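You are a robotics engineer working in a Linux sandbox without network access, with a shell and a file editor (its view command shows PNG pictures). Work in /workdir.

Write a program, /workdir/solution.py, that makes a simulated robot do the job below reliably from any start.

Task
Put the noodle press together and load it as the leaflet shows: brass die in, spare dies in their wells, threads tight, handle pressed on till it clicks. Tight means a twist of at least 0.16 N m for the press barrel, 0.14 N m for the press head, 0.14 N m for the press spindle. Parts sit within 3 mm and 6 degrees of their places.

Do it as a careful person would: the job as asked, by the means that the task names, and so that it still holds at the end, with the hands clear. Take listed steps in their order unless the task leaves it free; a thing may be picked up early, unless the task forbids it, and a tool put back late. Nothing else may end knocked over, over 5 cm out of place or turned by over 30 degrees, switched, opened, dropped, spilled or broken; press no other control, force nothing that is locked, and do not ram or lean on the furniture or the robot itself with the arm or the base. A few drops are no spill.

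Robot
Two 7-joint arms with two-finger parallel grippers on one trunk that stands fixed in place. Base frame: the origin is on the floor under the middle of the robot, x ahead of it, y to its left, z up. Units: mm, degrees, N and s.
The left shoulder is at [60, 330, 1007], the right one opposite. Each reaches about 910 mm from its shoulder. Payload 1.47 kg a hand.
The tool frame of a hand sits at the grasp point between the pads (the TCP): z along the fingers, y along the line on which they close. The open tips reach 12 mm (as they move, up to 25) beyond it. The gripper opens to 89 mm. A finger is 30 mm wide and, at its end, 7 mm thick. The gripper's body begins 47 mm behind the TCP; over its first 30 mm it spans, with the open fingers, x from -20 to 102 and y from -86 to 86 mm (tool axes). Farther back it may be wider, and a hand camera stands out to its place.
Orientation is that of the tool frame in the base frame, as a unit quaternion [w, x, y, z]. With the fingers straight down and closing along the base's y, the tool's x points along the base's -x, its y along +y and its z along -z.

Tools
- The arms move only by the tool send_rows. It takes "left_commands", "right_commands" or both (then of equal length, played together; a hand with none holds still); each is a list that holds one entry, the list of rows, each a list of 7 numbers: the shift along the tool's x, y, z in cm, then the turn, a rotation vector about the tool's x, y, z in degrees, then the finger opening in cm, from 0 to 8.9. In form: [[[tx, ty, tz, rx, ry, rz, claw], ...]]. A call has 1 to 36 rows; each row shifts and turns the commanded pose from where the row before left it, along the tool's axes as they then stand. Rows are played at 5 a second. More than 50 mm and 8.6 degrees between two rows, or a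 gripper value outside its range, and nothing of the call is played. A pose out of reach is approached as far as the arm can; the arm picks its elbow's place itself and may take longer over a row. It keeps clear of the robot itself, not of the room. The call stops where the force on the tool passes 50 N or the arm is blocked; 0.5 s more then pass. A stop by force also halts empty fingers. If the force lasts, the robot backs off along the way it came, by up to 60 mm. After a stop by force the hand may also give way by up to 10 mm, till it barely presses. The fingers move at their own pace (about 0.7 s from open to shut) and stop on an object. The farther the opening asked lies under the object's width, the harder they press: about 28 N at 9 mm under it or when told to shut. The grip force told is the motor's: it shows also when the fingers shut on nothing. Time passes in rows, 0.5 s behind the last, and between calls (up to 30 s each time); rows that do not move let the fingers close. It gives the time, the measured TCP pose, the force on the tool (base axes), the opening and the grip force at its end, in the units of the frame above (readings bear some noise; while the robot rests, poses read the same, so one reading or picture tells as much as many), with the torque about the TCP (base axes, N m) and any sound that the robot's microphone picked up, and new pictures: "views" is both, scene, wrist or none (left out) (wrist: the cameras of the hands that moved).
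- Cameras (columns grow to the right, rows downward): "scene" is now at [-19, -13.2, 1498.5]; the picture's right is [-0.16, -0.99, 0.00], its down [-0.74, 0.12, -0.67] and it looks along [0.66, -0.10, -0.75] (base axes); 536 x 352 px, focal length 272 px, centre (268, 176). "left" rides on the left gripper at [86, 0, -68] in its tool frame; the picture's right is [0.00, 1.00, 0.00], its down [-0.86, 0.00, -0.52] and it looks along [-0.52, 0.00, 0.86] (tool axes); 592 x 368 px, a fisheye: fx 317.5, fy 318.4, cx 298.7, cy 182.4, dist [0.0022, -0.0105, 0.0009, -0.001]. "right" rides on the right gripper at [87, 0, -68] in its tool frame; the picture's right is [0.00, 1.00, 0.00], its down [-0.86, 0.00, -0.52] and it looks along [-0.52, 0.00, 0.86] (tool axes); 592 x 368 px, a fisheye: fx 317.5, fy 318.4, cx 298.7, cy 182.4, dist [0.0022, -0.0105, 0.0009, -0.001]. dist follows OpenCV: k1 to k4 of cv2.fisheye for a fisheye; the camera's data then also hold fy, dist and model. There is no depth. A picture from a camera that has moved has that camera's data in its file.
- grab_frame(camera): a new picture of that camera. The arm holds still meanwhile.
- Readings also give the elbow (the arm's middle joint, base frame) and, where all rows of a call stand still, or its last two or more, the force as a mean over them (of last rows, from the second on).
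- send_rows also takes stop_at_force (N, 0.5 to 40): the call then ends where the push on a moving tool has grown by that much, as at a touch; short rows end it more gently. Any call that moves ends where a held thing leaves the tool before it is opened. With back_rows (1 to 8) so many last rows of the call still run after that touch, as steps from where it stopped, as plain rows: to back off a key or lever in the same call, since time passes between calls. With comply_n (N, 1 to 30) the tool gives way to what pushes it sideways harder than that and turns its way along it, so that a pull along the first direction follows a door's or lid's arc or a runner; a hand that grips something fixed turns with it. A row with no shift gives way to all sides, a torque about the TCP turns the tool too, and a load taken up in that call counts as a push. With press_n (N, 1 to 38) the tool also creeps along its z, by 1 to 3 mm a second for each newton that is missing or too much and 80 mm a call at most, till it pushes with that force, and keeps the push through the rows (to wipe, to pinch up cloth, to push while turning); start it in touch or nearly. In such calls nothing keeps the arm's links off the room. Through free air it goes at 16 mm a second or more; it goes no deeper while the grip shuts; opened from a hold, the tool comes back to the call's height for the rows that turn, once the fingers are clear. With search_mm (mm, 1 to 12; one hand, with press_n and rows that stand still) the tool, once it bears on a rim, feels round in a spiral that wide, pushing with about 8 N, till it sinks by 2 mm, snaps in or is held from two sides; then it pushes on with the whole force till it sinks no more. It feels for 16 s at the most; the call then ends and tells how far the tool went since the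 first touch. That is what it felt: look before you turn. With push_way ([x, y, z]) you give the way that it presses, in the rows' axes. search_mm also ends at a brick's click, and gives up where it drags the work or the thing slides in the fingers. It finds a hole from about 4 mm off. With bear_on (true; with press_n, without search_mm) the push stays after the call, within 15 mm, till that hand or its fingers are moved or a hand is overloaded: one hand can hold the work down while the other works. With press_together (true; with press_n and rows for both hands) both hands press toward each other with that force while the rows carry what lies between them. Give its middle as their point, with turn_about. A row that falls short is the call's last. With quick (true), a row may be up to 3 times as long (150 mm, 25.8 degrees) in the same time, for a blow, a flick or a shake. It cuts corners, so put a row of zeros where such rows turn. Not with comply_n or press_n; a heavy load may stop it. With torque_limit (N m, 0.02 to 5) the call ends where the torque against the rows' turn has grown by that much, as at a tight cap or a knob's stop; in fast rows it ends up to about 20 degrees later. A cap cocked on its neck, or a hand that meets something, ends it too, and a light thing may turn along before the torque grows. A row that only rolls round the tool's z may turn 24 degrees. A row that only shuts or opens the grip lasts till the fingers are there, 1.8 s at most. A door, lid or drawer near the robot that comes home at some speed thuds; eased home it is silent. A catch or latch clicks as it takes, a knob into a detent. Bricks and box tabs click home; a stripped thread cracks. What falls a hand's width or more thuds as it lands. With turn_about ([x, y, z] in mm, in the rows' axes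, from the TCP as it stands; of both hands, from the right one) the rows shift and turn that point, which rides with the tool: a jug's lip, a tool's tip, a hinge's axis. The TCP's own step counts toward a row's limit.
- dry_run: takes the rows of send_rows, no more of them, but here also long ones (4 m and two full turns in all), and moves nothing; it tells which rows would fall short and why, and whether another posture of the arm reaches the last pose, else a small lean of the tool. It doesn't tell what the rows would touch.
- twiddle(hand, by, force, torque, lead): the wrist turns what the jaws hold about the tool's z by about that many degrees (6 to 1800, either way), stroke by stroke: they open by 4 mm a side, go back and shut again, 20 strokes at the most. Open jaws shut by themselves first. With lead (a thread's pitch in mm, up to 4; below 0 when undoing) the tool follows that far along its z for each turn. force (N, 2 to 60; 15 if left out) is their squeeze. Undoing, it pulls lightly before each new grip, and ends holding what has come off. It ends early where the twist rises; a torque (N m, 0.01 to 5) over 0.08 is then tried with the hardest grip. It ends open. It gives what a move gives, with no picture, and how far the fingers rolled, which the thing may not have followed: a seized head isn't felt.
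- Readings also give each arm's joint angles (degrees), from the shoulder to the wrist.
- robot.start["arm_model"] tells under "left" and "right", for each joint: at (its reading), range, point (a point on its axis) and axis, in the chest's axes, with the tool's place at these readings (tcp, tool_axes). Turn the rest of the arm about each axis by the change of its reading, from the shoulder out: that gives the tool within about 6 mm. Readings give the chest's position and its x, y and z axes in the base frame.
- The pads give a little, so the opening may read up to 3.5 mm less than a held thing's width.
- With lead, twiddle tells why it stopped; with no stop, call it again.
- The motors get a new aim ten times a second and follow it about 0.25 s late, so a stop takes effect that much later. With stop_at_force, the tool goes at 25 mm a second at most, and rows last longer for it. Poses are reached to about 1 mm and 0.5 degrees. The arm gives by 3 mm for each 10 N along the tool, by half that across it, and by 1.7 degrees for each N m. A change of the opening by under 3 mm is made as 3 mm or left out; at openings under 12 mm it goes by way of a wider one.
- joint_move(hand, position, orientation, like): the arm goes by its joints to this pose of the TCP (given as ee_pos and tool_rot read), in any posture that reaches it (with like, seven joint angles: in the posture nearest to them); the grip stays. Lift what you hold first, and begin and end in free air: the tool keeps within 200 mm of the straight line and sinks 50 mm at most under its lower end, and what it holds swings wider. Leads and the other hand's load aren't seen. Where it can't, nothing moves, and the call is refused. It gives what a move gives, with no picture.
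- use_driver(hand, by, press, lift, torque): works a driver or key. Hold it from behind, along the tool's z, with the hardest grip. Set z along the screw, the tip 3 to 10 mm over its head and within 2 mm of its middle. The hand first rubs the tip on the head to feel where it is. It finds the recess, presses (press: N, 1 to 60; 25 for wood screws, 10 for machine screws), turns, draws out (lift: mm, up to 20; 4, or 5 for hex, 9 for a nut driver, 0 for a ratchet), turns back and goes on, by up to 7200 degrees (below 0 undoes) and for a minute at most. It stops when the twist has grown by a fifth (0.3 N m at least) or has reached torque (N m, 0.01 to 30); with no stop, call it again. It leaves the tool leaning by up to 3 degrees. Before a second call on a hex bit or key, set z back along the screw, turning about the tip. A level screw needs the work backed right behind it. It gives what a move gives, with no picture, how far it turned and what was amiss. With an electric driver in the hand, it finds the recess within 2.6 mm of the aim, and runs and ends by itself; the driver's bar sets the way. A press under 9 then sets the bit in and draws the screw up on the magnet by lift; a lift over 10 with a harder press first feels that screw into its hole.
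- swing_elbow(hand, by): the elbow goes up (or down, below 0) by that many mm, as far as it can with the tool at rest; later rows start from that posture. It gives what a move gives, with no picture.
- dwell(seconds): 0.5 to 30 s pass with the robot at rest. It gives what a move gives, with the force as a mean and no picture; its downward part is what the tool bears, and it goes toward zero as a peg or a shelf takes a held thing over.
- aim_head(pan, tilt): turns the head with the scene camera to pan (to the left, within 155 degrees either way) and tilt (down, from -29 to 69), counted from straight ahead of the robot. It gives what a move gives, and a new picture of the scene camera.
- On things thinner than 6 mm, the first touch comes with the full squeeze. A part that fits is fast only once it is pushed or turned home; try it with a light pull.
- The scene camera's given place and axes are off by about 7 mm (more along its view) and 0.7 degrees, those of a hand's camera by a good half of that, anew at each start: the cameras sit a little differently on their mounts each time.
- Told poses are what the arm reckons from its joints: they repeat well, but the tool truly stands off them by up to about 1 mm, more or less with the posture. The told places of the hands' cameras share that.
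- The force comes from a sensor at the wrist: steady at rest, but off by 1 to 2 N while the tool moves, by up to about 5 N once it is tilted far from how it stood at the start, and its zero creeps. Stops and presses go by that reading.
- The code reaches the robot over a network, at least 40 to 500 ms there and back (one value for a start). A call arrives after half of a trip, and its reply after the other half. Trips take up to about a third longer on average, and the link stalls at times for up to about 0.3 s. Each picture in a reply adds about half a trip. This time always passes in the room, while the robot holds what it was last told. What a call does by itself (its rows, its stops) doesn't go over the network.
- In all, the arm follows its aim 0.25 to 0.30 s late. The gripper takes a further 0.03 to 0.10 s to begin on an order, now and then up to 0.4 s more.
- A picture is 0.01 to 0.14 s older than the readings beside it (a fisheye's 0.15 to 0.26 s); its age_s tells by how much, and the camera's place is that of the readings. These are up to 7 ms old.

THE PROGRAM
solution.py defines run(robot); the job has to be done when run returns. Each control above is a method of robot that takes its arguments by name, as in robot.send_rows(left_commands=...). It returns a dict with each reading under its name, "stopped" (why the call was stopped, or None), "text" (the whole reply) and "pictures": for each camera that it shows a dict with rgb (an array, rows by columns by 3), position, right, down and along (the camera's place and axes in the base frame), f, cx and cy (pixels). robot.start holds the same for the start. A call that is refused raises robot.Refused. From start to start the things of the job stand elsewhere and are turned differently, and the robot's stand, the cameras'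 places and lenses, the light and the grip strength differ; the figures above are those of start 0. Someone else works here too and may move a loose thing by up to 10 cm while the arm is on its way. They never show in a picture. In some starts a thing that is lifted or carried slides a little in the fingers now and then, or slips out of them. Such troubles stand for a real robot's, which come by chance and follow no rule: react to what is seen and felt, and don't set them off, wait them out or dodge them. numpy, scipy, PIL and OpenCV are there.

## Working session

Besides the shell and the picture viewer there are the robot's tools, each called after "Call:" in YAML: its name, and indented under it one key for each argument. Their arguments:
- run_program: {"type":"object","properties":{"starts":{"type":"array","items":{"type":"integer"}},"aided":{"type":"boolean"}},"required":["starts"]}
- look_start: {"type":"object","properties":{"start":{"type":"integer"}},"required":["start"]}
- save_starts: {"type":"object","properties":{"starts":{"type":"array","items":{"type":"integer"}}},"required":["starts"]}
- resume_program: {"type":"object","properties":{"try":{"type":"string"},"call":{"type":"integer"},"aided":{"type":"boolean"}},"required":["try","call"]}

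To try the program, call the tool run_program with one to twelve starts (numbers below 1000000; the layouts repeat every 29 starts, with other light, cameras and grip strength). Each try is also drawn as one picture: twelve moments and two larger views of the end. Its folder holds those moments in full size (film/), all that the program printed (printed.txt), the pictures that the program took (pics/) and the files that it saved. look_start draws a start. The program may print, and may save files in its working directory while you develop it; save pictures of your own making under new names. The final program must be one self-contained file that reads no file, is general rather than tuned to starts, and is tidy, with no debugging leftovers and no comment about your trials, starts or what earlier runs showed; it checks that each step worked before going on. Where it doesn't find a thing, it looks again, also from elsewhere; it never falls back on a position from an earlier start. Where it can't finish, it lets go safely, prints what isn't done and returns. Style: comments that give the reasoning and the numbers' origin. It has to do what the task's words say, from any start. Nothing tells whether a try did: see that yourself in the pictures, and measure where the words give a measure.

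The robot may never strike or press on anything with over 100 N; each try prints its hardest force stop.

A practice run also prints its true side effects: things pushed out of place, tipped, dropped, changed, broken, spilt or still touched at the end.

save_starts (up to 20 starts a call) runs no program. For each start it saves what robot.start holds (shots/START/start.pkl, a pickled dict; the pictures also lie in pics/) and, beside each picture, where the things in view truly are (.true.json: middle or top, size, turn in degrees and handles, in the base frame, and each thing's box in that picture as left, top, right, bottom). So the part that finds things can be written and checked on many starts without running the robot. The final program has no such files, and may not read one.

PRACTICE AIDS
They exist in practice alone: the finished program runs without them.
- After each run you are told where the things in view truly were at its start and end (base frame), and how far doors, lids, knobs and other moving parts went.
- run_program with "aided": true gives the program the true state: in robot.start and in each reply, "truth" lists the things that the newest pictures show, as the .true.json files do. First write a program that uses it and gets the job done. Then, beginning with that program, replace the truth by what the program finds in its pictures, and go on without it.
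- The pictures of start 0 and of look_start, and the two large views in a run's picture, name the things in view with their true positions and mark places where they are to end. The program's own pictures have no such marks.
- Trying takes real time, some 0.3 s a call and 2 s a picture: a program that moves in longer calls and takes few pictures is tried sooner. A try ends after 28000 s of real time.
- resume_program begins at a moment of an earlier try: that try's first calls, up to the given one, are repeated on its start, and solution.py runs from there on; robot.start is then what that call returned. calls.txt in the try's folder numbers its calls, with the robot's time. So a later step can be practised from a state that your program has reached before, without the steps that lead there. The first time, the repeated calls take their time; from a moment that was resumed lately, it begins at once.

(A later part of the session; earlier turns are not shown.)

```bash
cd /workdir; cat new/b_arm.py new/e_plan.py
```

```text
# ---------------------------------------------------------------- the arms

class Arm:
    # By the arm model the wrist lies 247 mm behind the TCP and 76 mm off the tool's axis, and is
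    # at most 649 mm from the shoulder.  The last 15 mm are slow and soft, so they are not used.
    STRETCH = 634
    ROLL = 155      # the last joint turns 175 degrees either way from the arm's own plane

    def __init__(self, robot, side):
        self.robot, self.side = robot, side
        self.sign = 1 if side == "left" else -1
        start = robot.start
        self.shoulder = (np.array(start["chest position"]) + np.array(start["chest axes"]).T
                         @ start["arm_model"][side]["point"][0])
        self.mount = None       # the camera's shift and turn against its told seat
        self.hold = None
        self.heard = []
        self.take(start)
        self.gap = self.read("finger_gap")
        self.sync()

    def take(self, reply):
        self.reply = reply
        if reply.get("heard"):
            self.heard.append(str(reply["heard"]))

    def read(self, key):
        return np.array(self.reply[f"{self.side}_{key}"], float)

    def force(self):
        """The mean over the still rows where the last call had them."""
        return self.read("mean force" if f"{self.side}_mean force" in self.reply else "contact_force")

    def twist(self, point):
        """Torque on the tool about the upright line through this point."""
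        return self.read("torque")[2] + np.cross((self.read("ee_pos") - point) / 1000, self.force())[2]

    def hand(self):
        w, x, y, z = self.read("tool_rot")
        return Spot(self.read("ee_pos"), Rotation.from_quat([x, y, z, w]).as_matrix())

    def sync(self):
        """Count further rows from the measured pose, which cancels the arm's sag."""
        self.aim = self.hand()

    def radial(self, point):
        return bearing(point - self.shoulder)

    def posed(self, hand):
        heading = self.radial(hand.foot) + wrap(bearing(hand.axes[:, 1]) + 90 - self.radial(hand.foot))
        return Pose(hand.foot, heading, np.degrees(np.arctan2(hand.axes[2, 0], -hand.axes[2, 2])))

    def now(self):
        return self.posed(self.hand())

    def aimed(self):
        return self.posed(self.aim)

    def check_hold(self):
        """The part has to be between the jaws.  Their pads give by 2 mm, and dough by 6."""
        if self.hold is not None and (self.read("finger_force") < 0.8
                                      or abs(self.read("finger_gap") + 2.5 - self.hold.part.width) > 5.5):
            name, self.hold = self.hold.part.name, None
            raise Trouble(f"the {name} is not in the {self.side} hand")

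    def reaches(self, pose):
        """For each place in `pose`."""
        z = pose.axes[:, 2]
        wrist = pose.p - 247 * z - self.shoulder
        stretch = np.hypot(wrist @ z, np.linalg.norm(np.cross(wrist, z), axis=-1) - 76)
        return (stretch <= self.STRETCH) & (np.abs(pose.heading - self.radial(pose.p)) <= self.ROLL)

    def play(self, poses, gap=None, rest=0, **options):
        """One row for each pose, then `rest` still rows.  Returns why it stopped, or None."""
        self.gap = self.gap if gap is None else gap
        rows, (p, axes) = [], self.aim
        for pose in poses:
            # The robot rounds shifts to 0.1 mm; rounding here keeps that from adding up.
            shift = np.round(axes.T @ (pose.p - p), 1)
            turn = np.round(rotvec(axes.T @ pose.axes), 2)
            rows.append([*(shift / 10).tolist(), *turn.tolist(), float(self.gap) / 10])
            p, axes = p + axes @ shift, axes @ turned(turn)
        rows += [[0.0] * 6 + [float(self.gap) / 10]] * rest
        self.aim = Spot(p, axes)
        for first in range(0, len(rows), 36):
            commands = {f"{self.side}_commands": [rows[first:first + 36]]}
            self.take(self.robot.send_rows(**commands, **options))
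            if self.reply["stopped"]:
                self.sync()
                break
        if gap is None:
            self.check_hold()
        return self.reply["stopped"]

    def move(self, *ways, step=45, rest=1, **options):
        """Through these poses, in rows of at most `step` mm and 8 degrees."""
        ways, poses = [self.aimed(), *ways], []
        for a, b in zip(ways, ways[1:]):
            rows = max(np.linalg.norm(b.p - a.p) / step, np.hypot(b.heading - a.heading, b.lean - a.lean) / 8)
            poses += [a.toward(b, share) for share in spaced(0, 1, 1 / max(rows, 1))]
        return self.play(poses, rest=rest, **options)

    def go(self, *ways, **options):
        """A move through free air, which has to arrive."""
        stopped = self.move(*ways, rest=2, **options)
        off = np.linalg.norm(self.hand().foot - ways[-1].p)
        self.sync()
        if stopped or off > 6:
            raise Trouble(f"the {self.side} hand did not arrive ({stopped or f'{off:.0f} mm off'})")

    def settle(self, pose):
        """Take out what the last move left, down to the joints' dead band."""
        for _ in range(2):
            self.sync()
            if np.linalg.norm(self.aim.foot - pose.p) > 0.5:
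                self.move(pose)

    def grip(self, gap, hold=None):
        """Set the jaws; `hold` is what they then have to have between them."""
        if self.play([], gap=gap, rest=3):      # a soft part can end the call before the jaws are there
            self.play([], gap=gap, rest=3)
        self.hold = hold
        self.check_hold()
        self.sync()

    def unwind(self, pose):
        """Go by the joints, into the posture with the elbow up and the last joint mid-range."""
        x, y, z, w = Rotation.from_matrix(pose.axes).as_quat().tolist()
        radial = float(self.radial(pose.p))
        like = [-self.sign * radial, 35, 0, 90, 0, 55, self.sign * (pose.heading - radial)]
        self.take(self.robot.joint_move(hand=self.side, position=pose.p.tolist(),
                                        orientation=[w, x, y, z], like=[float(a) for a in like]))
        self.sync()

    def look(self):
        picture = self.robot.grab_frame(camera=self.side)["pictures"][self.side]
        mount = np.zeros(6) if self.mount is None else self.mount
        return View(picture, self.hand().foot, float(self.read("finger_gap")), mount)


def route(bench, arm, goal, gap):
    """The cheapest way to `goal`, on a grid that is strung along the straight way.  Every step
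    costs its length times a toll.  The toll keeps 30 mm from things; it keeps an empty hand above
    the tallest loose part, and a load low and back from the table's edge, in case it falls."""
    start, hold = arm.now(), arm.hold
    balls = np.vstack([hand_balls(hold.part.width), hold.balls()]) if hold else hand_balls(max(arm.gap, gap))
    ahead = (goal.p - start.p) * (1, 1, 0)
    turn = np.hypot(goal.heading - start.heading, goal.lean - start.lean)
    line = [start.toward(goal, share) for share in
            np.linspace(0, 1, int(max(np.linalg.norm(ahead) / (20 if hold else 30), turn / 7, 2)) + 2)]
    side = unit(bearing(ahead) + 90 if np.linalg.norm(ahead) > 60 else arm.radial(start.p))
    offsets = lattice(np.arange(-6, 7), np.arange(-16, 17)) @ np.array([23 * side, 14 * UP])
    centre = len(offsets) // 2
    toll, room = np.full((2, len(line), len(offsets)), np.inf)
    for i, pose in enumerate(line):
        pose = pose.moved(offsets)
        height = pose.p[:, 2] + (balls[:, :3] @ pose.axes[2] - balls[:, 3]).min() - bench.table
        usable = arm.reaches(pose) & (height > 8) & (height < 310)
        usable[centre] |= i in (0, len(line) - 1)
        pose, height = pose._replace(p=pose.p[usable]), height[usable]
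        room[i, usable] = free = bench.clearance(pose, balls)
        toll[i, usable] = 1 + (np.maximum(30 - free, 0) / 6) ** 2 + 300 * (free < 3) + (
            height / 60 + (np.maximum(25 - height, 0) / 5) ** 2
            + np.maximum(min(start.p[0], goal.p[0]) - pose.p[:, 0], 0) / 10
            if hold else np.maximum(110 - height, 0) / 25)

    shape, toll, room = (len(line), 13, 33), toll.ravel(), room.ravel()
    points = (np.array([pose.p for pose in line])[:, None] + offsets).reshape(-1, 3)
    nodes = np.flatnonzero(np.isfinite(toll))
    reached = np.array(np.unravel_index(nodes, shape)).T[:, None] + lattice((0, 1), (-1, 0, 1), (-1, 0, 1))
    inside = ((reached >= 0) & (reached < shape)).all(2)
    a, b = nodes[np.nonzero(inside)[0]], np.ravel_multi_index(reached[inside].T, shape)
    cost = (np.linalg.norm(points[a] - points[b], axis=1) + 3) * (toll[a] + toll[b])
    _, before = dijkstra(coo_matrix((cost, (a, b)), (len(toll),) * 2), indices=centre, return_predecessors=True)
    path = [len(toll) - 1 - centre]
    while before[path[0]] >= 0:
        path.insert(0, before[path[0]])
    if path[0] != centre or room[path].min() < min(3, room[centre] - 2, room[path[-1]] - 2):
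        raise Trouble(f"no free way for the {arm.side} hand")
    ways = np.array([[*points[node], *line[node // len(offsets)][1:]] for node in path])
    ways[1:-1] = (ways[:-2] + 2 * ways[1:-1] + ways[2:]) / 4    # round off the grid's corners
    return [Pose(way[:3], *way[3:]) for way in ways[1:]]


# ---------------------------------------------------------------- choosing a grip

class Plan(NamedTuple):
    arm: Arm
    hold: Hold
    put: Pose           # where the hand sets the part in, or down
    sweep: float = 0    # how far it turns there, clockwise
    take: float = 0     # its heading at the pick, counted from the part's way
    tilt: float = 0     # of the part at the pick, counted toward the heading
    opening: float = 0

    def grasp(self, spot):
        radial = self.arm.radial(spot.foot)
        return self.hold.pose(spot.foot, radial + wrap(spot.way + self.take - radial), self.tilt)

    def rise(self):
        """The lift that takes the fingertips 15 mm over the part."""
        axes = tool(0, self.hold.lean - self.tilt)
        tubes = self.hold.spot(Spot(np.zeros(3), axes)).tubes(SHAPES[self.hold.part.name])
        return (extent(tubes, UP) - tip(self.hold.part.width) * axes[2, 2] + 15 * abs(axes[2, 0]) + 15) * UP


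class Planner:
    """Finds the hand, lean and headings that serve both at the pick and at the put.  Far places
    are only reached with a leaning tool, and a part keeps its lean in the hand.  Each choice is
    (cost, plan); leaning, turning away from straight ahead and tight room all cost."""
    LEANS = [*range(-40, -9, 3), -5, 0, 5, *range(10, 62, 3)]     # beyond these the hand meets the table
    NONE = (np.inf, None)

    def __init__(self, bench, arms):
        self.bench, self.arms = bench, arms

    @staticmethod
    def leaning(lean):
        """Under 10 degrees the fingers hide what the camera is to see."""
        return max(abs(lean), 20 - abs(lean)) ** 2 / 80

    def at_press(self, arm, hold):
        part, bench = hold.part, self.bench
        radial = arm.radial(bench.target(part.name, 0))
        if part.name in WELLS:
            # The wrist has to lean away from the tall press.
            outward = bench.stand.way + 90 * np.sign(WELLS[part.name][1]) + 180 * (hold.lean > 0)
            options = [(abs(off) / 5, radial + wrap(outward + off - radial), 0) for off in range(-50, 51, 10)]
        elif part.pitch:
            options = [((120 - sweep) / 8, radial + sweep / 2, sweep) for sweep in (120, 100, 80)]
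        elif part.name == "handle":
            options = [(0, radial + 55, 110)]   # a square comes round every 90 degrees; the rest tightens
        else:
            options = [(abs(off) / 5, radial + off, 0) for off in (0, 20, -20)]
        # The fingertips are meant to come close to the press; the rest of the hand is not.
        balls = hand_balls(part.width + 12)
        balls = balls[(balls[:, 3] > 10) | (balls[:, 2] < 15) & (part.name in WELLS)]
        feet = np.array([bench.target(part.name, height) for height in (part.rest, part.rim + 20)])
        for cost, first, sweep in sorted(options) if self.LEANS[0] <= hold.lean <= self.LEANS[-1] else []:
            poses = [hold.pose(feet, first - turn) for turn in {0, sweep / 2, sweep}]
            if all(arm.reaches(pose).all() for pose in poses) and all(
                    bench.clearance(pose, balls + (0, 0, 0, 9) * (balls[:, 3:] > 10), part.name).min() > 3
                    for pose in poses):
                return cost + self.leaning(hold.lean), Plan(arm, hold, hold.pose(feet[0], first), sweep)
        return self.NONE

    def on_table(self, arm, hold, tilt, near):
        """Set a part down on a free place, nearer to upright than `tilt`.  Let go within about
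        half of its tipping angle, it falls onto its foot.  If the hand cannot turn it that far, it
        is laid with its top toward the robot's side, from where the next grip can."""
        part, bench, sign = hold.part, self.bench, np.sign(tilt) or 1
        standing = 0.6 * np.degrees(np.arctan2(2 * SHAPES[part.name].tubes[0, 6], part.height))
        ends = [(end, end, range(-120, 121, 40)) for end in np.arange(0, standing, 4) if part.name != "spindle"]
        ends += [(100 + end, end, np.array([-120, 120]) - 180 * (sign < 0))
                 for end in part.lies if end <= abs(tilt) + 1]
        places = lattice(np.arange(570, 720, 30), arm.sign * np.arange(60, 520, 30), [bench.table])
        away = np.linalg.norm(places - near, axis=1) / 20 + (places[:, 0] - 570) / 15
        away += np.maximum(105 - bench.room(places + 10 * UP, part.name), 0)
        balls = np.vstack([hand_balls(part.width + 12), hold.balls()])
        for cost, end, headings in ends:
            lean = hold.lean - sign * end
            for place, off in product(places[np.argsort(away)[:6]], sorted(wrap(np.array(headings)), key=abs)):
                if not self.LEANS[0] <= lean <= self.LEANS[-1]:
                    break
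                heading = arm.radial(place) + off
                pose = hold.pose(resting(part.name, place, heading, sign * end).foot, heading, sign * end)
                both = pose.moved(np.array([0, 60])[:, None] * UP)
                tips = pose.p[2] + tip(part.width) * pose.axes[2, 2] - 15 * abs(pose.axes[2, 0])
                if tips > bench.table + 1 and arm.reaches(both).all() and bench.clearance(both, balls, part.name).min() > 8:
                    return cost + self.leaning(lean), Plan(arm, hold, pose)
        return self.NONE

    def taken(self, plan, tilt):
        """The plan, with the best heading and opening for the pick."""
        arm, part = plan.arm, plan.hold.part
        spot = self.bench.loose[part.name]
        if part.name == "handle":
            # Jaws that close askew swing the bar into line, which lets a far one be reached.
            options = [(abs(skew), side + skew, 46 + 0.9 * abs(skew))
                       for side in (0, 180) for skew in range(-40, 41, 10)]
        else:
            takes = [180 * (tilt < 0)] if tilt % 180 else range(0, 360, 10)
            options = [(0, take, part.width + 16) for take in takes]
        near, best = plan.put.heading - plan.sweep / 2 - arm.radial(plan.put.p), self.NONE
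        for cost, take, opening in options:
            plan = plan._replace(take=take, tilt=tilt, opening=opening)
            pose = plan.grasp(spot)
            cost += abs(pose.heading - arm.radial(pose.p) - near) / 12
            both = pose.moved(np.array([0 * UP, plan.rise()]))
            if cost < best[0] and arm.reaches(both).all():
                skip = (part.name, "holder") if part.name == "spindle" else (part.name,)
                room = self.bench.clearance(both, hand_balls(opening), *skip).min()
                cost += 2 * max(0, 14 - room)
                if room > 2 and cost < best[0]:
                    best = cost, plan
        return best

    def carry(self, part, to_press):
        """How to take a loose part to the press, or to a free place; None if there is no way."""
        spot, best = self.bench.loose[part.name], self.NONE
        tilt = round(spot.tilt)
        for lean, arm, tilt in product(sorted(self.LEANS, key=self.leaning), self.arms, {tilt, -tilt}):
            # Each hand prefers its own side of the press.
            cost = self.leaning(lean) + max(0, arm.sign * (self.bench.stand.foot[1] - spot.foot[1])) / 10
            hold = Hold.planned(part, lean + tilt, tilt) if cost < best[0] else None
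            if hold is not None:
                more, plan = self.at_press(arm, hold) if to_press else self.on_table(arm, hold, tilt, spot.foot)
                if cost + more < best[0]:
                    last, plan = self.taken(plan, tilt)
                    if cost + more + last < best[0]:
                        best = cost + more + last, plan
        return best[1]

    def in_place(self, part, busy):
        """How to turn a part that is on the press already."""
        options = [(cost + 12 * (arm is not busy), plan) for arm, lean in product(self.arms, range(10, 50, 3))
                   for cost, plan in [self.at_press(arm, Hold.planned(part, lean))]]
        plan = min(options, key=lambda option: option[0])[1]
        if plan is None:
            raise Trouble(f"no hand can turn the {part.name}")
        return plan
```

```bash
cd /workdir; cat new/f_job.py
```

```text
# ---------------------------------------------------------------- the job

class Job:
    TRIES = 8       # for each step; a fallen part can take three of them to get back on its feet
    # Where to try a part when it lands on its opening's rim: rings of about its clearance.
    PROBES = [0 * UP] + [radius * unit(angle) for radius, step in ((1.3, 90), (2.6, 45))
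                         for angle in range(0, 360, step)]

    def __init__(self, robot):
        self.robot = robot
        self.bench = Bench()
        self.arms = [Arm(robot, "left"), Arm(robot, "right")]
        self.eyes = Eyes(self.bench)
        self.planner = Planner(self.bench, self.arms)
        self.busy = self.arms[1]    # the arm that is over the work; the other one is parked
        self.surveys = 0
        self.tables = {}        # the table's height as each camera has measured it
        self.twists = {}        # the greatest that each thread has borne

    # ---- moving about ----

    def home(self, arm):
        return Pose(self.bench.point(540, arm.sign * 420, 240), 0.0, 20.0)

    def park(self, arm):
        self.travel(arm, self.home(arm))
        if np.abs(arm.read("joint angles")[[2, 4]]).max() > 40:     # the elbow has wandered
            arm.unwind(self.home(arm))

    def travel(self, arm, goal, gap=None):
        if self.busy is not arm:
            self.park(self.busy)
        self.busy = arm
        arm.go(*route(self.bench, arm, goal, arm.gap if gap is None else gap), gap=gap)

    def backed(self, arm, pose, distance):
        """The pose, drawn back along the fingers by as much of this as there is reach and room."""
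        poses = pose.moved(-np.linspace(distance, 0, 10)[:, None] * pose.axes[:, 2])
        good = arm.reaches(poses) & (self.bench.clearance(poses, hand_balls(70)) > 10)
        return pose._replace(p=poses.p[good.argmax()]) if good.any() else pose

    # ---- looking ----

    def survey(self):
        """Both cameras look over their halves of the table, each time from somewhat elsewhere."""
        ahead, aside = ((0, 0), (-40, 50), (0, -40))[self.surveys % 3]
        self.surveys += 1
        views = []
        for arm in sorted(self.arms, key=lambda arm: arm is not self.busy):
            own = []
            for y, lean in ((50, 50), (160, 36), (270, 50), (380, 36))[::1 if arm is self.busy else -1]:
                place = self.bench.point(600 + ahead, arm.sign * (y + aside) - 50, 280)
                self.travel(arm, Pose(place, 0.0, lean), gap=60)
                own.append(arm.look())
            if arm.mount is None:
                arm.mount = self.eyes.seat(own)
            views += own
        self.eyes.survey(views)

    def regard(self, arm, point, distance, swing=0, least=15, aside=0):
        """A view of a point with the least lean that serves, or None."""
        heading = arm.radial(point) + swing
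        for lean in range(least, 62, 5):
            # The point is kept a little above the picture's middle, off the fingers.
            ahead = View.SEAT + distance * np.array([-0.45, 0, 0.89]) + (0, aside, 0)
            pose = Pose(point - tool(heading, lean) @ ahead, heading, lean)
            if arm.reaches(pose) and self.bench.clearance(pose, hand_balls(60))[0] > 20:
                self.travel(arm, pose, gap=60)
                return arm.look()
        return None

    def inspect(self, arm, part):
        """Look down into a part's opening, and measure the press anew."""
        least = (35, 25, 15)[self.surveys % 3]      # after trouble, with the glare elsewhere
        for distance in range(190, 360, 40):
            view = self.regard(arm, self.bench.target(part.name, part.rim), distance, 0, least)
            if view is not None:
                self.eyes.refit(view)
                return view
        raise Trouble(f"the {arm.side} camera cannot get over the press")

    def calibrate(self, arm):
        """Views of the stand from several sides and heights, with it in the middle and at the
        sides of the picture, fix the camera's true mount and the table's height."""
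        views = [self.regard(arm, self.bench.target("", 10), *how) for how in (
            (270, 0, 25, -150), (270, 0, 25, 150), (240, 60, 25), (220, 20, 45), (215, 0, 15), (240, -60, 25))]
        views = [view for view in views if view is not None]
        if len(views) < 3:
            raise Trouble(f"the {arm.side} camera cannot get round the stand")
        arm.mount, self.bench.stand = self.eyes.calibrate(views, arm.mount)
        self.tables[arm.side] = self.bench.stand.foot[2]
        self.bench.stand = self.bench.stand.moved((self.bench.table - self.bench.stand.foot[2]) * UP)
        self.bench.level(np.mean(list(self.tables.values())))

    def get_ready(self):
        if self.bench.stand is None:
            self.survey()
        for arm in self.arms[::-1]:
            if arm.side not in self.tables:
                self.calibrate(arm)

    # ---- picking up and setting down ----

    def pick(self, plan):
        """Returns the plan to go on with: a part that is not quite where it was gets a new one."""
        arm, part, bench = plan.arm, plan.hold.part, self.bench
        name, rise = part.name, plan.rise()
        # First from high enough to clear the part if it has been moved a little, then from close by.
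        for back, span in ((80, 42), (0, 6)):
            self.travel(arm, self.backed(arm, plan.grasp(bench.loose[name]).moved(rise), back), gap=plan.opening)
            spot, likeness = self.eyes.locate(arm.look(), name, span)
            if likeness < self.eyes.SEEN * LOOKS[name][0] / 0.7 or np.linalg.norm(spot.foot - bench.loose[name].foot) > 12:
                raise Trouble(f"the {name} is no longer where it was")
            bench.loose[name] = spot
        pose = plan.grasp(spot)
        arm.go(pose.moved(rise - 8 * UP))
        if arm.move(pose, step=5, stop_at_force=6) and arm.now().p[2] > pose.p[2] + 3:
            raise Trouble(f"the fingers met something on their way down to the {name}")
        if not arm.reply["stopped"]:
            arm.settle(pose)
        else:
            arm.move(arm.now().moved(UP))       # off the table, so that the jaws can close
        self.eyes.fallen.add(name)
        # Rigid parts get the full squeeze.  Dough dents from 7 N; 6 mm under its width is 3 N.
        arm.grip(part.width - 6 if name == "dough" else 0, plan.hold)
        view = arm.look()
        spot, likeness = self.eyes.locate(view, name, 4)
        if likeness < 0.5 * self.eyes.SEEN:
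            arm.grip(plan.opening)
            raise Trouble(f"the {name} sits wrongly in the jaws")
        arm.hold = plan.hold.measured(view.hand, spot)
        del bench.loose[name]
        # The spindle has to be drawn out of its holder, which is 17 mm high.
        arm.go(arm.now().moved((30 if name == "spindle" else 22) * UP), step=10)

    def let_go(self, arm):
        plan = Plan(arm, arm.hold, arm.now(), tilt=arm.hold.lean - arm.now().lean)
        arm.grip(arm.hold.part.width + 12)
        arm.go(arm.now().moved(plan.rise()), step=12)

    def set_down(self, arm, pose):
        """Carry the held part to this pose on the table and leave it there."""
        name = arm.hold.part.name
        self.travel(arm, pose.moved(30 * UP))
        arm.hold = self.eyes.slide(arm.look(), arm.hold) if abs(pose.lean - arm.hold.lean) < 5 else arm.hold
        arm.move(pose.moved(-3 * UP), step=2, stop_at_force=3)
        self.let_go(arm)

    def stand_up(self, part):
        """Move a part that cannot be taken to the press as it lies."""
        if part.name == "head" and self.bench.loose["head"].tilt > 1:
            part = part._replace(width=62, band=(0, 12.5))      # its disc covers the knob
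        plan = self.planner.carry(part._replace(low=min(part.low, part.band[0] + 2)), False)
        if plan is None:
            raise Trouble(f"no hand can take the {part.name} where it is")
        self.pick(plan)
        self.set_down(plan.arm, plan.put)
        self.survey()

    def fetch(self, part):
        """Pick a part up and carry it to just over its opening, measuring both on the way."""
        bench, name = self.bench, part.name
        for _ in range(4):
            if name not in bench.loose:
                self.eyes.fallen.add(name)
                raise Trouble(f"the {name} is not to be seen")
            spot = bench.loose[name]
            # A lying part is stood up and taken afresh.  The spindle cannot stand; it goes in as
            # it is taken, provided that it lies free and so at the tilt that is reckoned with.
            free = bench.room(spot.place(np.linspace(0, part.height, 5)[:, None] * UP), name).min() > 18
            plan = self.planner.carry(part, True) if spot.tilt < 1 or name == "spindle" and free else None
            if plan is not None:
                break
            self.stand_up(part)
        else:
            raise Trouble(f"the {name} cannot be brought to where a hand can use it")
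        arm, heading = plan.arm, plan.put.heading
        if name in WELLS:
            self.inspect(arm, part)
        self.pick(plan)
        # Held back from the opening, and the handle's bar also aside, the part does not hide it.
        aside = -45 * (name not in WELLS) * unit(heading)
        aside += 35 * (name == "handle") * unit(heading + (90 if arm.hold.skew > 5 else -90))
        self.travel(arm, arm.hold.pose(bench.target(name, part.rim + 25) + aside, heading))
        view = arm.look()
        arm.hold, stand = self.eyes.slide(view, arm.hold), bench.stand
        self.eyes.refit(view, arm.hold)
        if name in WELLS:       # from so low, the picture only tells that the press is still there
            bench.stand = stand
        arm.go(arm.hold.pose(bench.target(name, part.rim + 20), heading), step=15)
        return plan

    def foot_height(self, arm):
        return arm.hand().place(arm.hold.foot)[2] - self.bench.table

    def lower(self, plan, offset, height, force=4):
        """Let the part down beside its target by `offset` until it touches or its foot is at
        `height`.  Tells the foot's height."""
        arm, part = plan.arm, plan.hold.part

        def pose(height):
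            return arm.hold.pose(self.bench.target(part.name, height) + offset, plan.put.heading)

        if self.foot_height(arm) < part.rim + 4:
            arm.go(arm.now().moved((part.rim + 5 - self.foot_height(arm)) * UP), step=5)
        arm.go(pose(part.rim + 5), step=10)
        arm.settle(pose(part.rim + 5))
        arm.move(pose(height), step=1.5, stop_at_force=force)
        return self.foot_height(arm)

    def set_in(self, part):
        """Dies, dough and piston are lowered into their openings and let go."""
        bench, name = self.bench, part.name
        # One that has fallen and is not seen lying about may have fallen into its place.
        if name in bench.loose and np.linalg.norm(bench.loose[name].foot - bench.target(name, part.home)) < 6:
            del bench.loose[name]
        for _ in range(3):
            if name in bench.loose:
                plan = self.fetch(part)
                if not any(self.lower(plan, offset, part.rest - 3 * (name in WELLS)) < part.rest + 2.5
                           for offset in self.PROBES):
                    raise Trouble(f"the {name} does not go in")
                self.let_go(plan.arm)
                bench.fit(name, part.home)
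            if self.eyes.seated(self.inspect(self.busy, part), name):
                return
            if name not in bench.loose:
                self.eyes.fallen.add(name)
                break
        raise Trouble(f"the {name} is not in its place")

    # ---- threads ----

    def turn(self, arm, axis, heading, step, pitch=0.0, **options):
        """Turn the hand about the upright line through `axis`, following a thread's pitch."""
        start = arm.aimed()
        poses = [Pose(axis + turned(angle * UP) @ (start.p - axis) + pitch * angle / 360 * UP,
                      start.heading + angle, start.lean) for angle in spaced(0, heading - start.heading, step)]
        return arm.play(poses, **options)

    def tight(self, name):
        """1.6 times what is asked: that margin is about eight times the reading's noise."""
        return self.twists.get(name, 0) >= 1.6 * PARTS[name].tight

    def tighten(self, plan, axis, zero, name):
        """Go on in steps of 2 degrees, of 0.07 N m at most, while the hand has sweep left."""
        arm = plan.arm
        while not self.tight(name) and arm.aimed().heading > plan.put.heading - plan.sweep + 1:
            self.turn(arm, axis, arm.aimed().heading - 2, 2, rest=3)
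            self.twists[name] = max(self.twists.get(name, 0), arm.twist(axis) - zero)

    def engage(self, part):
        """Set a part on its thread and give it a first turn; a light pull tells if it has caught."""
        plan = self.fetch(part)
        arm = plan.arm
        for offset in self.PROBES:
            if self.lower(plan, offset, part.rest - 5) > part.rest + 3.5:
                continue
            arm.move(arm.aimed().moved(-1.5 * UP))
            self.turn(arm, self.bench.target("", 0) + offset, plan.put.heading - plan.sweep, 7, part.pitch,
                      torque_limit=0.13)
            arm.sync()
            before, angle = arm.now(), plan.put.heading - arm.now().heading
            arm.move(before.moved(5 * UP), step=1.5, rest=2)    # the arm gives: about 4 N
            if arm.now().p[2] < before.p[2] + 3:
                arm.move(before)
                self.bench.fit(part.name, part.rest - part.pitch * angle / 360)
                return self.let_go(arm)
        raise Trouble(f"the {part.name}'s thread does not catch")

    def screw_on(self, part):
        """Stroke by stroke, since the tool's own axis cannot be set upright that far out."""
        bench, name = self.bench, part.name
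        if name not in bench.fitted:
            self.engage(part)
        plan = self.planner.in_place(part, self.busy)
        arm, first, height = plan.arm, plan.put.heading, bench.fitted[name].foot[2]
        self.travel(arm, plan.hold.pose(bench.target("", height), first).moved(plan.rise()), gap=part.width + 12)
        self.eyes.refit(arm.look())
        axis, seated = bench.target("", 0), 0
        pose = plan.hold.pose(bench.target("", height), first)
        if arm.move(pose, step=5, stop_at_force=6):
            raise Trouble(f"the fingers met something on their way down to the {name}")
        # The pads may slip, so up to a turn more is allowed for.  On the thin spindle they slip
        # before it is as tight as wanted; the handle finishes that.
        for _ in range(int(((height - part.home) / part.pitch + 1) * 360 / plan.sweep) + 2):
            arm.sync()
            arm.move(plan.hold.pose(bench.target("", height), first), rest=2)
            arm.grip(0, plan.hold)
            # A stop takes effect 0.25 s late, so the stroke is slow where the seat may come.
            near = height - part.home < part.pitch * (plan.sweep + 40) / 360
            stopped = self.turn(arm, axis, first - plan.sweep, 3.4 if near else 7, part.pitch, torque_limit=0.13)
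            height = max(height - part.pitch * (first - arm.now().heading) / 360, part.home)
            bench.fit(name, height)
            arm.grip(part.width + 12)
            if stopped and near:
                # The sensor's zero changes with the wrist's turn, so it is read here, with open jaws.
                zero = arm.twist(axis)
                arm.grip(0, plan.hold)
                self.tighten(plan, axis, zero, name)
                arm.grip(part.width + 12)
            seated += height == part.home or bool(stopped and near)
            if self.tight(name) or name == "spindle" and seated > 1:
                bench.fit(name, part.home)
                return arm.go(arm.now().moved(plan.rise()), step=12)
            self.turn(arm, axis, first, 8)
        raise Trouble(f"the {name} does not get tight")

    # ---- the handle ----

    def key(self, plan, offset):
        """Turn the handle on the spindle's top under a light push until it drops onto the square."""
        arm, part, axis = plan.arm, plan.hold.part, self.bench.target("", 0) + offset
        top = self.lower(plan, offset, part.rest - 4, force=3)
        if top > part.rim - 6:
            arm.move(arm.aimed().moved(-3 * UP))
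            for heading in spaced(plan.put.heading, plan.put.heading - plan.sweep, 4):
                self.turn(arm, axis, heading, 4, rest=2)
                if self.foot_height(arm) < top - 2.2:
                    break
            arm.sync()
            arm.move(arm.now().moved((part.rest - 4 - self.foot_height(arm)) * UP), step=1.5, stop_at_force=5)
        return self.foot_height(arm) < part.rim - 7

    def fit_handle(self, part):
        bench = self.bench
        if part.name not in bench.fitted:
            plan = self.fetch(part)
            arm, rounds = plan.arm, 0
            arm.heard.clear()
            for offset in self.PROBES:
                # Like a ratchet: when the sweep is used up, the handle is lifted and set on anew.
                while rounds < 4 and self.key(plan, offset):
                    axis = bench.target("", 0) + offset
                    self.tighten(plan, axis, arm.twist(axis), "spindle")
                    rounds = 4 if self.tight("spindle") or self.clicked(arm) else rounds + 1
                if rounds == 4:
                    break
            else:
                raise Trouble("the handle does not find the spindle's square")
            bench.fit(part.name, part.rest, arm.hold.spot(arm.hand()).way)
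            self.let_go(arm)
        self.click(part)

    @staticmethod
    def clicked(arm):
        return any("snap" in sound or "click" in sound for sound in arm.heard)

    def click(self, part):
        """The pads would slide on the hub, so the shut fingertips push on its top."""
        arm, top = self.busy, self.bench.target("", part.rest + part.height)
        heading = arm.radial(top)
        for lean in range(8, 50, 2):    # leaning, they touch with their low edge
            pose = Pose(top - tool(heading, lean) @ (-14, 0, tip(0)), heading, lean)
            if arm.reaches(pose.moved(15 * UP)):
                break
        self.travel(arm, pose.moved(15 * UP), gap=0)
        arm.grip(0)
        arm.move(pose.moved(-6 * UP), step=1.5, stop_at_force=4)
        # The arm gives about 1 mm for each N.  A catch takes 35 N at most, and the robot stops at 50.
        for _ in range(18):
            if self.clicked(arm) or arm.force()[2] > 42:
                break
            arm.move(arm.aimed().moved(arm.force() * (0.3, 0.3, 0) - 3 * UP), rest=3)
        arm.move(pose.moved(15 * UP), step=10)
        arm.sync()
        if not self.clicked(arm):
            raise Trouble("the handle has not clicked")

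    # ---- trouble ----

    def free_hand(self):
        """Leave what the hand holds where it is safe, and lift the hand off the work."""
        arm = self.busy
        arm.sync()
        if arm.hold is not None and not arm.move(arm.now().moved(25 * UP), step=4, stop_at_force=5):
            part = arm.hold.part
            if part.name == "spindle" and "holder" in self.bench.loose and abs(arm.hold.lean) < 62:
                holder = self.bench.loose["holder"].foot
                pose = arm.hold.pose(holder, arm.radial(holder))
            else:
                plan = self.planner.on_table(arm, arm.hold, arm.hold.lean - arm.now().lean, arm.now().p)[1]
                pose = plan and plan.put
            if pose is not None:
                return self.set_down(arm, pose)
        # It is fast on the press, or gone.
        arm.grip(min(max(arm.read("finger_gap") + 12, arm.gap), 89))
        arm.move(arm.now().moved(30 * UP), step=6, stop_at_force=10)
        arm.sync()

    def attempt(self, step, *arguments):
        """Whether the step got done; after any trouble the hand is freed and the table looked over."""
        for attempt in range(self.TRIES):
            try:
                if attempt:
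                    self.free_hand()
                    self.survey()
                step(*arguments)
                return True
            except (Trouble, self.robot.Refused) as trouble:
                print(f"Trouble: {trouble}.")
        return False

    def work(self):
        for arm in self.arms:
            arm.unwind(self.home(arm))
        left = list(PARTS)
        if self.attempt(self.get_ready):
            for name, part in PARTS.items():
                step = self.screw_on if part.pitch else self.fit_handle if name == "handle" else self.set_in
                # Each part of the press needs those before it; the spare dies need none.
                if (name == left[0] or name in WELLS) and self.attempt(step, part):
                    left.remove(name)
        if self.busy.hold is not None:
            self.attempt(self.free_hand)
        self.attempt(self.park, self.busy)
        left += [f"{name}'s thread" for name, part in PARTS.items()
                 if name not in left and self.twists.get(name, 0) < part.tight]
        print(f"Not done: {', '.join(left)}." if left else "The press is assembled and loaded.")


def run(robot):
    Job(robot).work()
```

```bash
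cd /workdir; cat dev/devlog.py dev/lib.py dev/ed.py dev/sum.py build.sh; ls dev; ls runs | tail -20
```

```text
# ======== development logging (not part of the final program) ========
import pickle, sys, time, os
LOG = open("log.txt", "w", buffering=1)
np.set_printoptions(suppress=True, precision=1, linewidth=250, floatmode="fixed")
LONG = {"stand": "noodle press stand", "barrel": "press barrel", "dough": "dough roll", "piston": "press piston",
        "head": "press head", "spindle": "press spindle", "handle": "press handle"}
SHORT = {v: k for k, v in LONG.items()}
TRUE, COUNT, JOB, T0 = {}, [0], [], time.time()
_print = print


def print(*a):
    _print(*a); _print("!!", *a, file=LOG)


def log(*a): _print(*a, file=LOG)


def caller():
    f, out, name = sys._getframe(2), [], ""
    while f:
        if isinstance(f.f_locals.get("self"), Job) and f.f_code.co_name not in ("attempt", "work", "run", "w"):
            out.append(f.f_code.co_name)
            if not name and isinstance(f.f_locals.get("part"), Part): name = f.f_locals["part"].name
        f = f.f_back
    return [o for o in out if o[0] != "<"], name


def err(name, spot):
    t = TRUE.get(name)
    if not t: return ""
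    h = 60 if name == "stand" else PARTS[name].height
    e = spot.place(h / 2 * UP) - t["centre"]
    return f"err{e}" + (f" tilt {spot.tilt:.0f}/{t['tilt']} way {spot.way:.0f}/{t['yaw']}" if t["tilt"] > 2 or spot.tilt > 2 or name == "handle" else "")


def _look(self):
    r = self.robot.grab_frame(camera=self.side)
    pic = r["pictures"][self.side]
    truth = {SHORT.get(t["name"], t["name"]): t for t in r.get("truth", [])}
    who, name = caller()
    for n, t in truth.items():
        if n in TRUE and n != name and np.linalg.norm(np.subtract(t["centre"], TRUE[n]["centre"])) > 4:
            log("   TRUTH MOVED", n, TRUE[n]["centre"], t["centre"], t["tilt"])
    TRUE.update(truth)
    COUNT[0] += 1
    f = f"v{COUNT[0]:03d}_{self.side[0]}_{who[0]}_{name.replace(' ', '_')}"
    cv2.imwrite(f + ".png", pic["rgb"][..., ::-1])
    b = JOB[0].bench
    hold = self.hold and (self.hold.part.name, *self.hold[1:])
    pickle.dump(dict(pic={k: v for k, v in pic.items() if k != "rgb"}, truth=truth, known=dict(TRUE), side=self.side, tag=who[0] + " " + name,
                     tcp=tuple(self.hand()), gap=float(self.read("finger_gap")), hold=hold, mount=self.mount, table=b.table,
                     stand=b.stand and tuple(b.stand), leaflet=b.leaflet and tuple(b.leaflet), loose={k: tuple(v) for k, v in b.loose.items()},
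                     fitted={k: tuple(v) for k, v in b.fitted.items()}, fallen=set(JOB[0].eyes.fallen), twists=dict(JOB[0].twists),
                     mounts=[a.mount for a in JOB[0].arms], tables=dict(JOB[0].tables), calls=CALLS[0]), open(f + ".pkl", "wb"))
    LAST[0] = f
    return View(pic, self.hand().foot, float(self.read("finger_gap")), np.zeros(6) if self.mount is None else self.mount)


LAST, CALLS = [""], [0]
Arm.look = _look


def after(cls, name, tell):
    old = getattr(cls, name)

    def w(self, *a, **k):
        t = time.time()
        out = old(self, *a, **k)
        s = tell(self, out, *a, **k)
        if s: log(s + (f" [{time.time() - t:.0f}s]" if time.time() - t > 3 and cls is not Arm else ""))
        return out
    setattr(cls, name, w)


def _play(self, out, poses, gap=None, rest=0, **o):
    who, name = caller()
    r, now = self.reply, self.now()
    if who[0] == "travel" and not out: return
    s = (f" {'<'.join(who[:2])} t{r['t']:.0f} {self.side[0]} n{len(poses)} h{now.heading:.0f} l{now.lean:.0f} d{self.hand().foot - self.aim.foot} F{self.force()} "
         f"Tz{self.read('torque')[2]:.2f} g{self.read('finger_gap')}/{self.read('finger_force'):.0f}")
    if self.hold is not None: s += f" foot{JOB[0].foot_height(self):.1f}"
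    return s + f" {(out or '')[out.find(':') + 1 if out else 0:][:50]} {r.get('heard') or ''}"


after(Arm, "play", _play)
_like = Sight.likeness
LK = [0]


def _lk(self, spot):
    out = _like(self, spot); LK[0] = out[0]; return out


Sight.likeness = _lk
after(Eyes, "locate", lambda s, o, v, n, sp: f"* {LAST[0]} locate lk{o[1]:.2f} {err(n, o[0])}")
after(Eyes, "refit", lambda s, o, v, h=None: f"* {LAST[0]} refit lk{LK[0]:.2f} {err('stand', s.bench.stand)}")
after(Eyes, "slide", lambda s, o, v, h: f"* {LAST[0]} slide lk{LK[0]:.2f} by{o.foot - h.foot} {err(h.part.name, o.spot(v.hand))}")
after(Eyes, "seated", lambda s, o, v, n: f"* {LAST[0]} seated {o} lk{LK[0]:.2f} true {TRUE.get(n, {}).get('centre')} {TRUE.get(n, {}).get('tilt')} stand {TRUE.get('stand', {}).get('centre')}")
after(Eyes, "calibrate", lambda s, o, v, m: f"* calibrate n{len(v)} mount{o[0]} {err('stand', o[1])} z{o[1].foot[2]:.1f}")
after(Eyes, "survey", lambda s, o, v: f"* {LAST[0]} survey stand {s.bench.stand.foot} {err('stand', s.bench.stand)} leaflet {s.bench.leaflet and s.bench.leaflet.foot}\n" + "\n".join(
    f"     {n} {p.foot} t{p.tilt:.0f} {err(n, p)}" for n, p in s.bench.loose.items()))
_plan = lambda s, o, p, *a: f"* plan {p.name} " + (f"{o.arm.side} lean{o.hold.lean:.0f} tilt{o.tilt} take{o.take} foot{o.hold.foot} put{o.put.p} h{o.put.heading:.0f} l{o.put.lean:.0f} sw{o.sweep}" if o else "NONE") + f" real{time.time() - T0:.0f}"
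after(Planner, "carry", _plan)
after(Planner, "in_place", _plan)
after(Job, "tighten", lambda s, o, *a: f"* tighten zero {a[2]:.2f} {a[3]} {s.twists.get(a[3], 0):.3f}")
_init = Job.__init__


def _job_init(self, robot):
    JOB.append(self)
    TRUE.update({SHORT.get(t["name"], t["name"]): t for t in robot.start.get("truth", [])})
    _init(self, robot)


Job.__init__ = _job_init
import pickle, glob, time, sys, os
for f in os.environ.get('MODS','a_head c_view d_eyes b_arm e_plan f_job').split(): exec(compile(open(f'/workdir/new/{f}.py').read(), f, 'exec'))
np.set_printoptions(suppress=True, precision=2, linewidth=200)
NONE = np.zeros((0, 8))
def load(f, mount=np.zeros(6)):
    d = pickle.load(open(f, 'rb')); pic = dict(d['pic']); pic['rgb'] = cv2.imread(f[:-3] + 'png')[..., ::-1]
    v = View(pic, d['tcp'][0], d['gap'], mount); v.d = d; v.f = f
    return v
def views(run, pat, mounts=None):
    return [load(f, mounts[f.split('/')[-1][5]] if mounts else np.zeros(6)) for f in sorted(glob.glob(f'/workdir/runs/{run}/v*{pat}.pkl'))]
def draw(v, items, sc=2, crop=None, text=''):
    im = cv2.resize(np.ascontiguousarray(v.picture['rgb'][..., ::-1]), None, fx=sc, fy=sc, interpolation=cv2.INTER_CUBIC)
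    allp=[]
    for name, spot, *others in items:
        e = finger_edges(v.gap)[::3] if isinstance(name,str) and name=='fingers' else v.visible(SHAPES[name] if isinstance(name,str) else name, spot, others[0] if others else NONE, 3)[0]
        for u in v.traced(e, spot)[0]:
            cv2.circle(im, (int(round((u.real + .5) * sc - .5)), int(round((u.imag + .5) * sc - .5))), 1, (255, 255, 0), -1); allp.append(u)
    if crop:
        c=np.mean(allp)*sc if allp else 300+200j; im=cv2.copyMakeBorder(im,crop,crop,crop,crop,0); im=im[int(c.imag)+crop//2:int(c.imag)+crop//2+crop,int(c.real)+crop//2:int(c.real)+crop//2+crop].copy()
    t=v.f[14:-4].replace('start','')
    for i,s in enumerate([t,text]):
        cv2.putText(im, s, (3, 13+15*i), 0, .42, (0, 0, 0), 3); cv2.putText(im, s, (3, 13+15*i), 0, .42, (0, 255, 255), 1)
    return im
def sheet(ims, cols, out='/tmp/m.png'):
    ims=list(ims)
    while len(ims) % cols: ims.append(0 * ims[0])
    cv2.imwrite(out, np.vstack([np.hstack(ims[i:i + cols]) for i in range(0, len(ims), cols)]))
def true_spot(t, name):
    h = 60 if name == 'stand' else PARTS[name].height
    return Spot.at(np.array(t['centre']) - h / 2 * UP, t['yaw'] + (90 if name == 'stand' else 0))
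RUNS=[f'028_start{i}' for i in range(100,112)]
def state(f):
    """(view, bench, hold) as they were when this picture was taken"""
    f = glob.glob('/workdir/runs/' + f + '*.pkl')[0] if not f.endswith('.pkl') else f
    d = pickle.load(open(f, 'rb')); v = load(f, d['mount'] if d['mount'] is not None else np.zeros(6))
    b = Bench(); b.table = d['table']; b.stand = d['stand'] and Spot(*d['stand']); b.leaflet = d['leaflet'] and Spot(*d['leaflet'])
    b.loose = {k: Spot(*s) for k, s in d['loose'].items()}; b.fitted = {k: Spot(*s) for k, s in d['fitted'].items()}
    return v, b, d['hold'] and Hold(PARTS[d['hold'][0]], *d['hold'][1:])
def sub(f,a,b):
    f='/workdir/new/'+{'a':'a_head','b':'b_arm','c':'c_view','d':'d_eyes','e':'e_plan','f':'f_job'}[f]+'.py'
    s=open(f).read(); assert s.count(a)==1,(f,s.count(a),a); open(f,'w').write(s.replace(a,b))
def between(f,a,z,b):
    """replace from the start of a up to (not including) z"""
    f='/workdir/new/'+{'a':'a_head','b':'b_arm','c':'c_view','d':'d_eyes','e':'e_plan','f':'f_job'}[f]+'.py'
    s=open(f).read(); assert s.count(a)==1,(f,s.count(a),a); i=s.index(a); j=s.index(z,i) if z else len(s); open(f,'w').write(s[:i]+b+s[j:])
import sys,re,collections,glob,numpy as np
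D=collections.defaultdict(list)
for f in sum([sorted(glob.glob(f'/workdir/runs/{a}*/log.txt')) for a in sys.argv[1:]],[]):
    L=open(f).read().split('\n'); r=f.split('/')[-2]
    print(r,[re.sub(r' \[.*','',l[15:]) for l in L if l.startswith('* tighten')],'snaps',sum('snap' in l for l in L),'lowers',sum(l.startswith(' lower') and 'force' in l for l in L), [l.split()[-1] for l in L if re.search('crack|thud',l)])
    for l in L:
        m=re.match(r'\* (v\d+)_\w_(\S+) (\w+) lk(\S+) .*?err\[(.*?)\]',l)
        if m and float(m[4])>.12: D[m[3],m[2]].append([float(m[4]),*map(float,m[5].split()),r[9:]+'/'+m[1]])
for k in sorted(D):
    n=[d[-1] for d in D[k]]; a=np.array([d[:-1] for d in D[k]]); xy=np.hypot(a[:,1],a[:,2])
    if a[:,0].min()<.42 or xy.max()>2 or np.abs(a[:,3]).max()>2: print(*k,len(a),'lk min %.2f'%a[:,0].min(),n[a[:,0].argmin()],'xy max %.1f'%xy.max(),n[xy.argmax()],'z %.1f'%np.abs(a[:,3]).max(),n[np.abs(a[:,3]).argmax()])
#!/bin/bash
# usage: build.sh dev|final [extra files]
cd /workdir
mode=$1; shift
cat new/a_head.py new/c_view.py new/d_eyes.py new/b_arm.py new/e_plan.py new/f_job.py > solution.py
if [ $mode = dev ]; then cat dev/devlog.py "$@" >> solution.py; fi
python3 -m py_compile solution.py; wc -l solution.py
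core.py
devlog.py
ed.py
ex1.py
ex10.py
ex2.py
ex3.py
ex4.py
ex5.py
ex6.py
ex7.py
ex8.py
ex9.py
geo1.py
geo2.py
geo3.py
geo4.py
geo5.py
layouts.pkl
lib.py
lib0.py
lib1.py
log.txt
m0.pkl
m1.pkl
mont.py
mount24r.npy
mounts.pkl
plan_test.py
sum.py
t1.py
t10.py
t11.py
t12.py
t13.py
t14.py
t15.py
t16.py
t17.py
t2.py
t3.py
t4.py
t5.py
t6.py
t7.py
t8.py
t9.py
vis0.py
028_start105
028_start106
028_start107
028_start108
028_start109
028_start110
028_start111
029_start0
030_start18
030_start21
030_start25
030_start4
031_start1
031_start2
031_start3
031_start5
031_start6
031_start7
031_start8
031_start9
```

```bash
cd /workdir; grep -n -E "handle|!!|TRUTH" runs/031_start8/log.txt | cut -c1-230 | tail -70
```

```text
2:     handle [ 718.2 -285.7  735.0] t0 err[-0.8 -1.7  0.0] tilt 0/0 way 87/-93.0
12:   TRUTH MOVED stand [724.0, -65.0, 765.0] [781.0, -95.0, 765.0] 0
13:!! Trouble: the stand is no longer where it was.
17:     handle [ 717.8 -286.0  735.0] t0 err[-1.2 -2.0  0.0] tilt 0/0 way 88/-93.0
121:   TRUTH MOVED barrel [781.0, -95.0, 838.0] [781.0, -95.0, 832.0] 0
133:!! Trouble: the dough is not in the right hand.
136:   TRUTH MOVED dough [738.0, -109.0, 925.0] [783.0, -94.0, 827.0] 0
138:     handle [ 719.4 -284.2  734.5] t0 err[ 0.4 -0.2 -0.5] tilt 0/0 way 87/-93.0
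243:   TRUTH MOVED head [781.0, -95.0, 890.0] [781.0, -95.0, 885.0] 0
375:* plan handle right lean37 tilt0 take0 foot[-16.5   0.0  27.8] put[780.2 -98.7 969.7] h73 l37 sw110 real970
376:   TRUTH MOVED spindle [781.0, -95.0, 930.0] [781.0, -95.0, 911.0] 0
377:* v071_r_pick_handle locate lk0.54 err[-0.3 -0.1 -0.5] tilt 0/0 way 87/-93.0
378:* v072_r_pick_handle locate lk0.57 err[-0.4  0.2 -0.5] tilt 0/0 way 88/-93.0
382:* v073_r_pick_handle locate lk0.56 err[-0.5  0.2 -0.5] tilt 0/0 way 88/-92.0
383:!! Trouble: the handle is not in the right hand.
386:   TRUTH MOVED handle [719.0, -284.0, 745.0] [732.0, -289.0, 745.0] 0
391:     handle [ 732.6 -288.6  734.5] t0 err[ 0.6  0.4 -0.5] tilt 0/0 way -263/-83.0 [6s]
392:* plan handle right lean37 tilt0 take0 foot[-16.5   0.0  27.8] put[781.4 -98.8 969.7] h73 l37 sw110 real1007
393:* v082_r_pick_handle locate lk0.53 err[-0.1  0.4 -0.5] tilt 0/0 way -263/-83.0
394:* v083_r_pick_handle locate lk0.56 err[-0.3  0.7 -0.5] tilt 0/0 way -263/-83.0
398:* v084_r_pick_handle locate lk0.54 err[-0.1 -0.3 -0.5] tilt 0/0 way -263/-83.0
400:!! Trouble: the handle is not in the right hand.
403:   TRUTH MOVED handle [732.0, -289.0, 745.0] [774.0, -267.0, 745.0] 180
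408:     handle [ 774.4 -266.9  734.5] t0 err[ 0.4  0.1 -0.5] tilt 0/180 way -258/-78.0 [6s]
409:* plan handle right lean40 tilt0 take200 foot[-16.9   0.0  27.5] put[ 781.1 -100.1  969.5] h73 l40 sw110 real1053
410:* v093_r_pick_handle locate lk0.61 err[-0.4  0.0 -0.5] tilt 0/180 way -258/-78.0
411:* v094_r_pick_handle locate lk0.58 err[-0.2 -0.1 -0.5] tilt 0/180 way -258/-78.0
415:* v095_r_pick_handle locate lk0.54 err[ 0.8 -0.2 -0.5] tilt 0/180 way -258/-78.0
417:!! Trouble: the handle is not in the right hand.
420:   TRUTH MOVED handle [773.0, -267.0, 745.0] [790.0, -221.0, 745.0] 180
425:!! Trouble: the handle is not to be seen.
432:!! Trouble: the handle is not to be seen.
439:!! Trouble: the handle is not to be seen.
446:!! Trouble: the handle is not to be seen.
453:!! Trouble: the handle is not to be seen.
496:!! Not done: handle.
```

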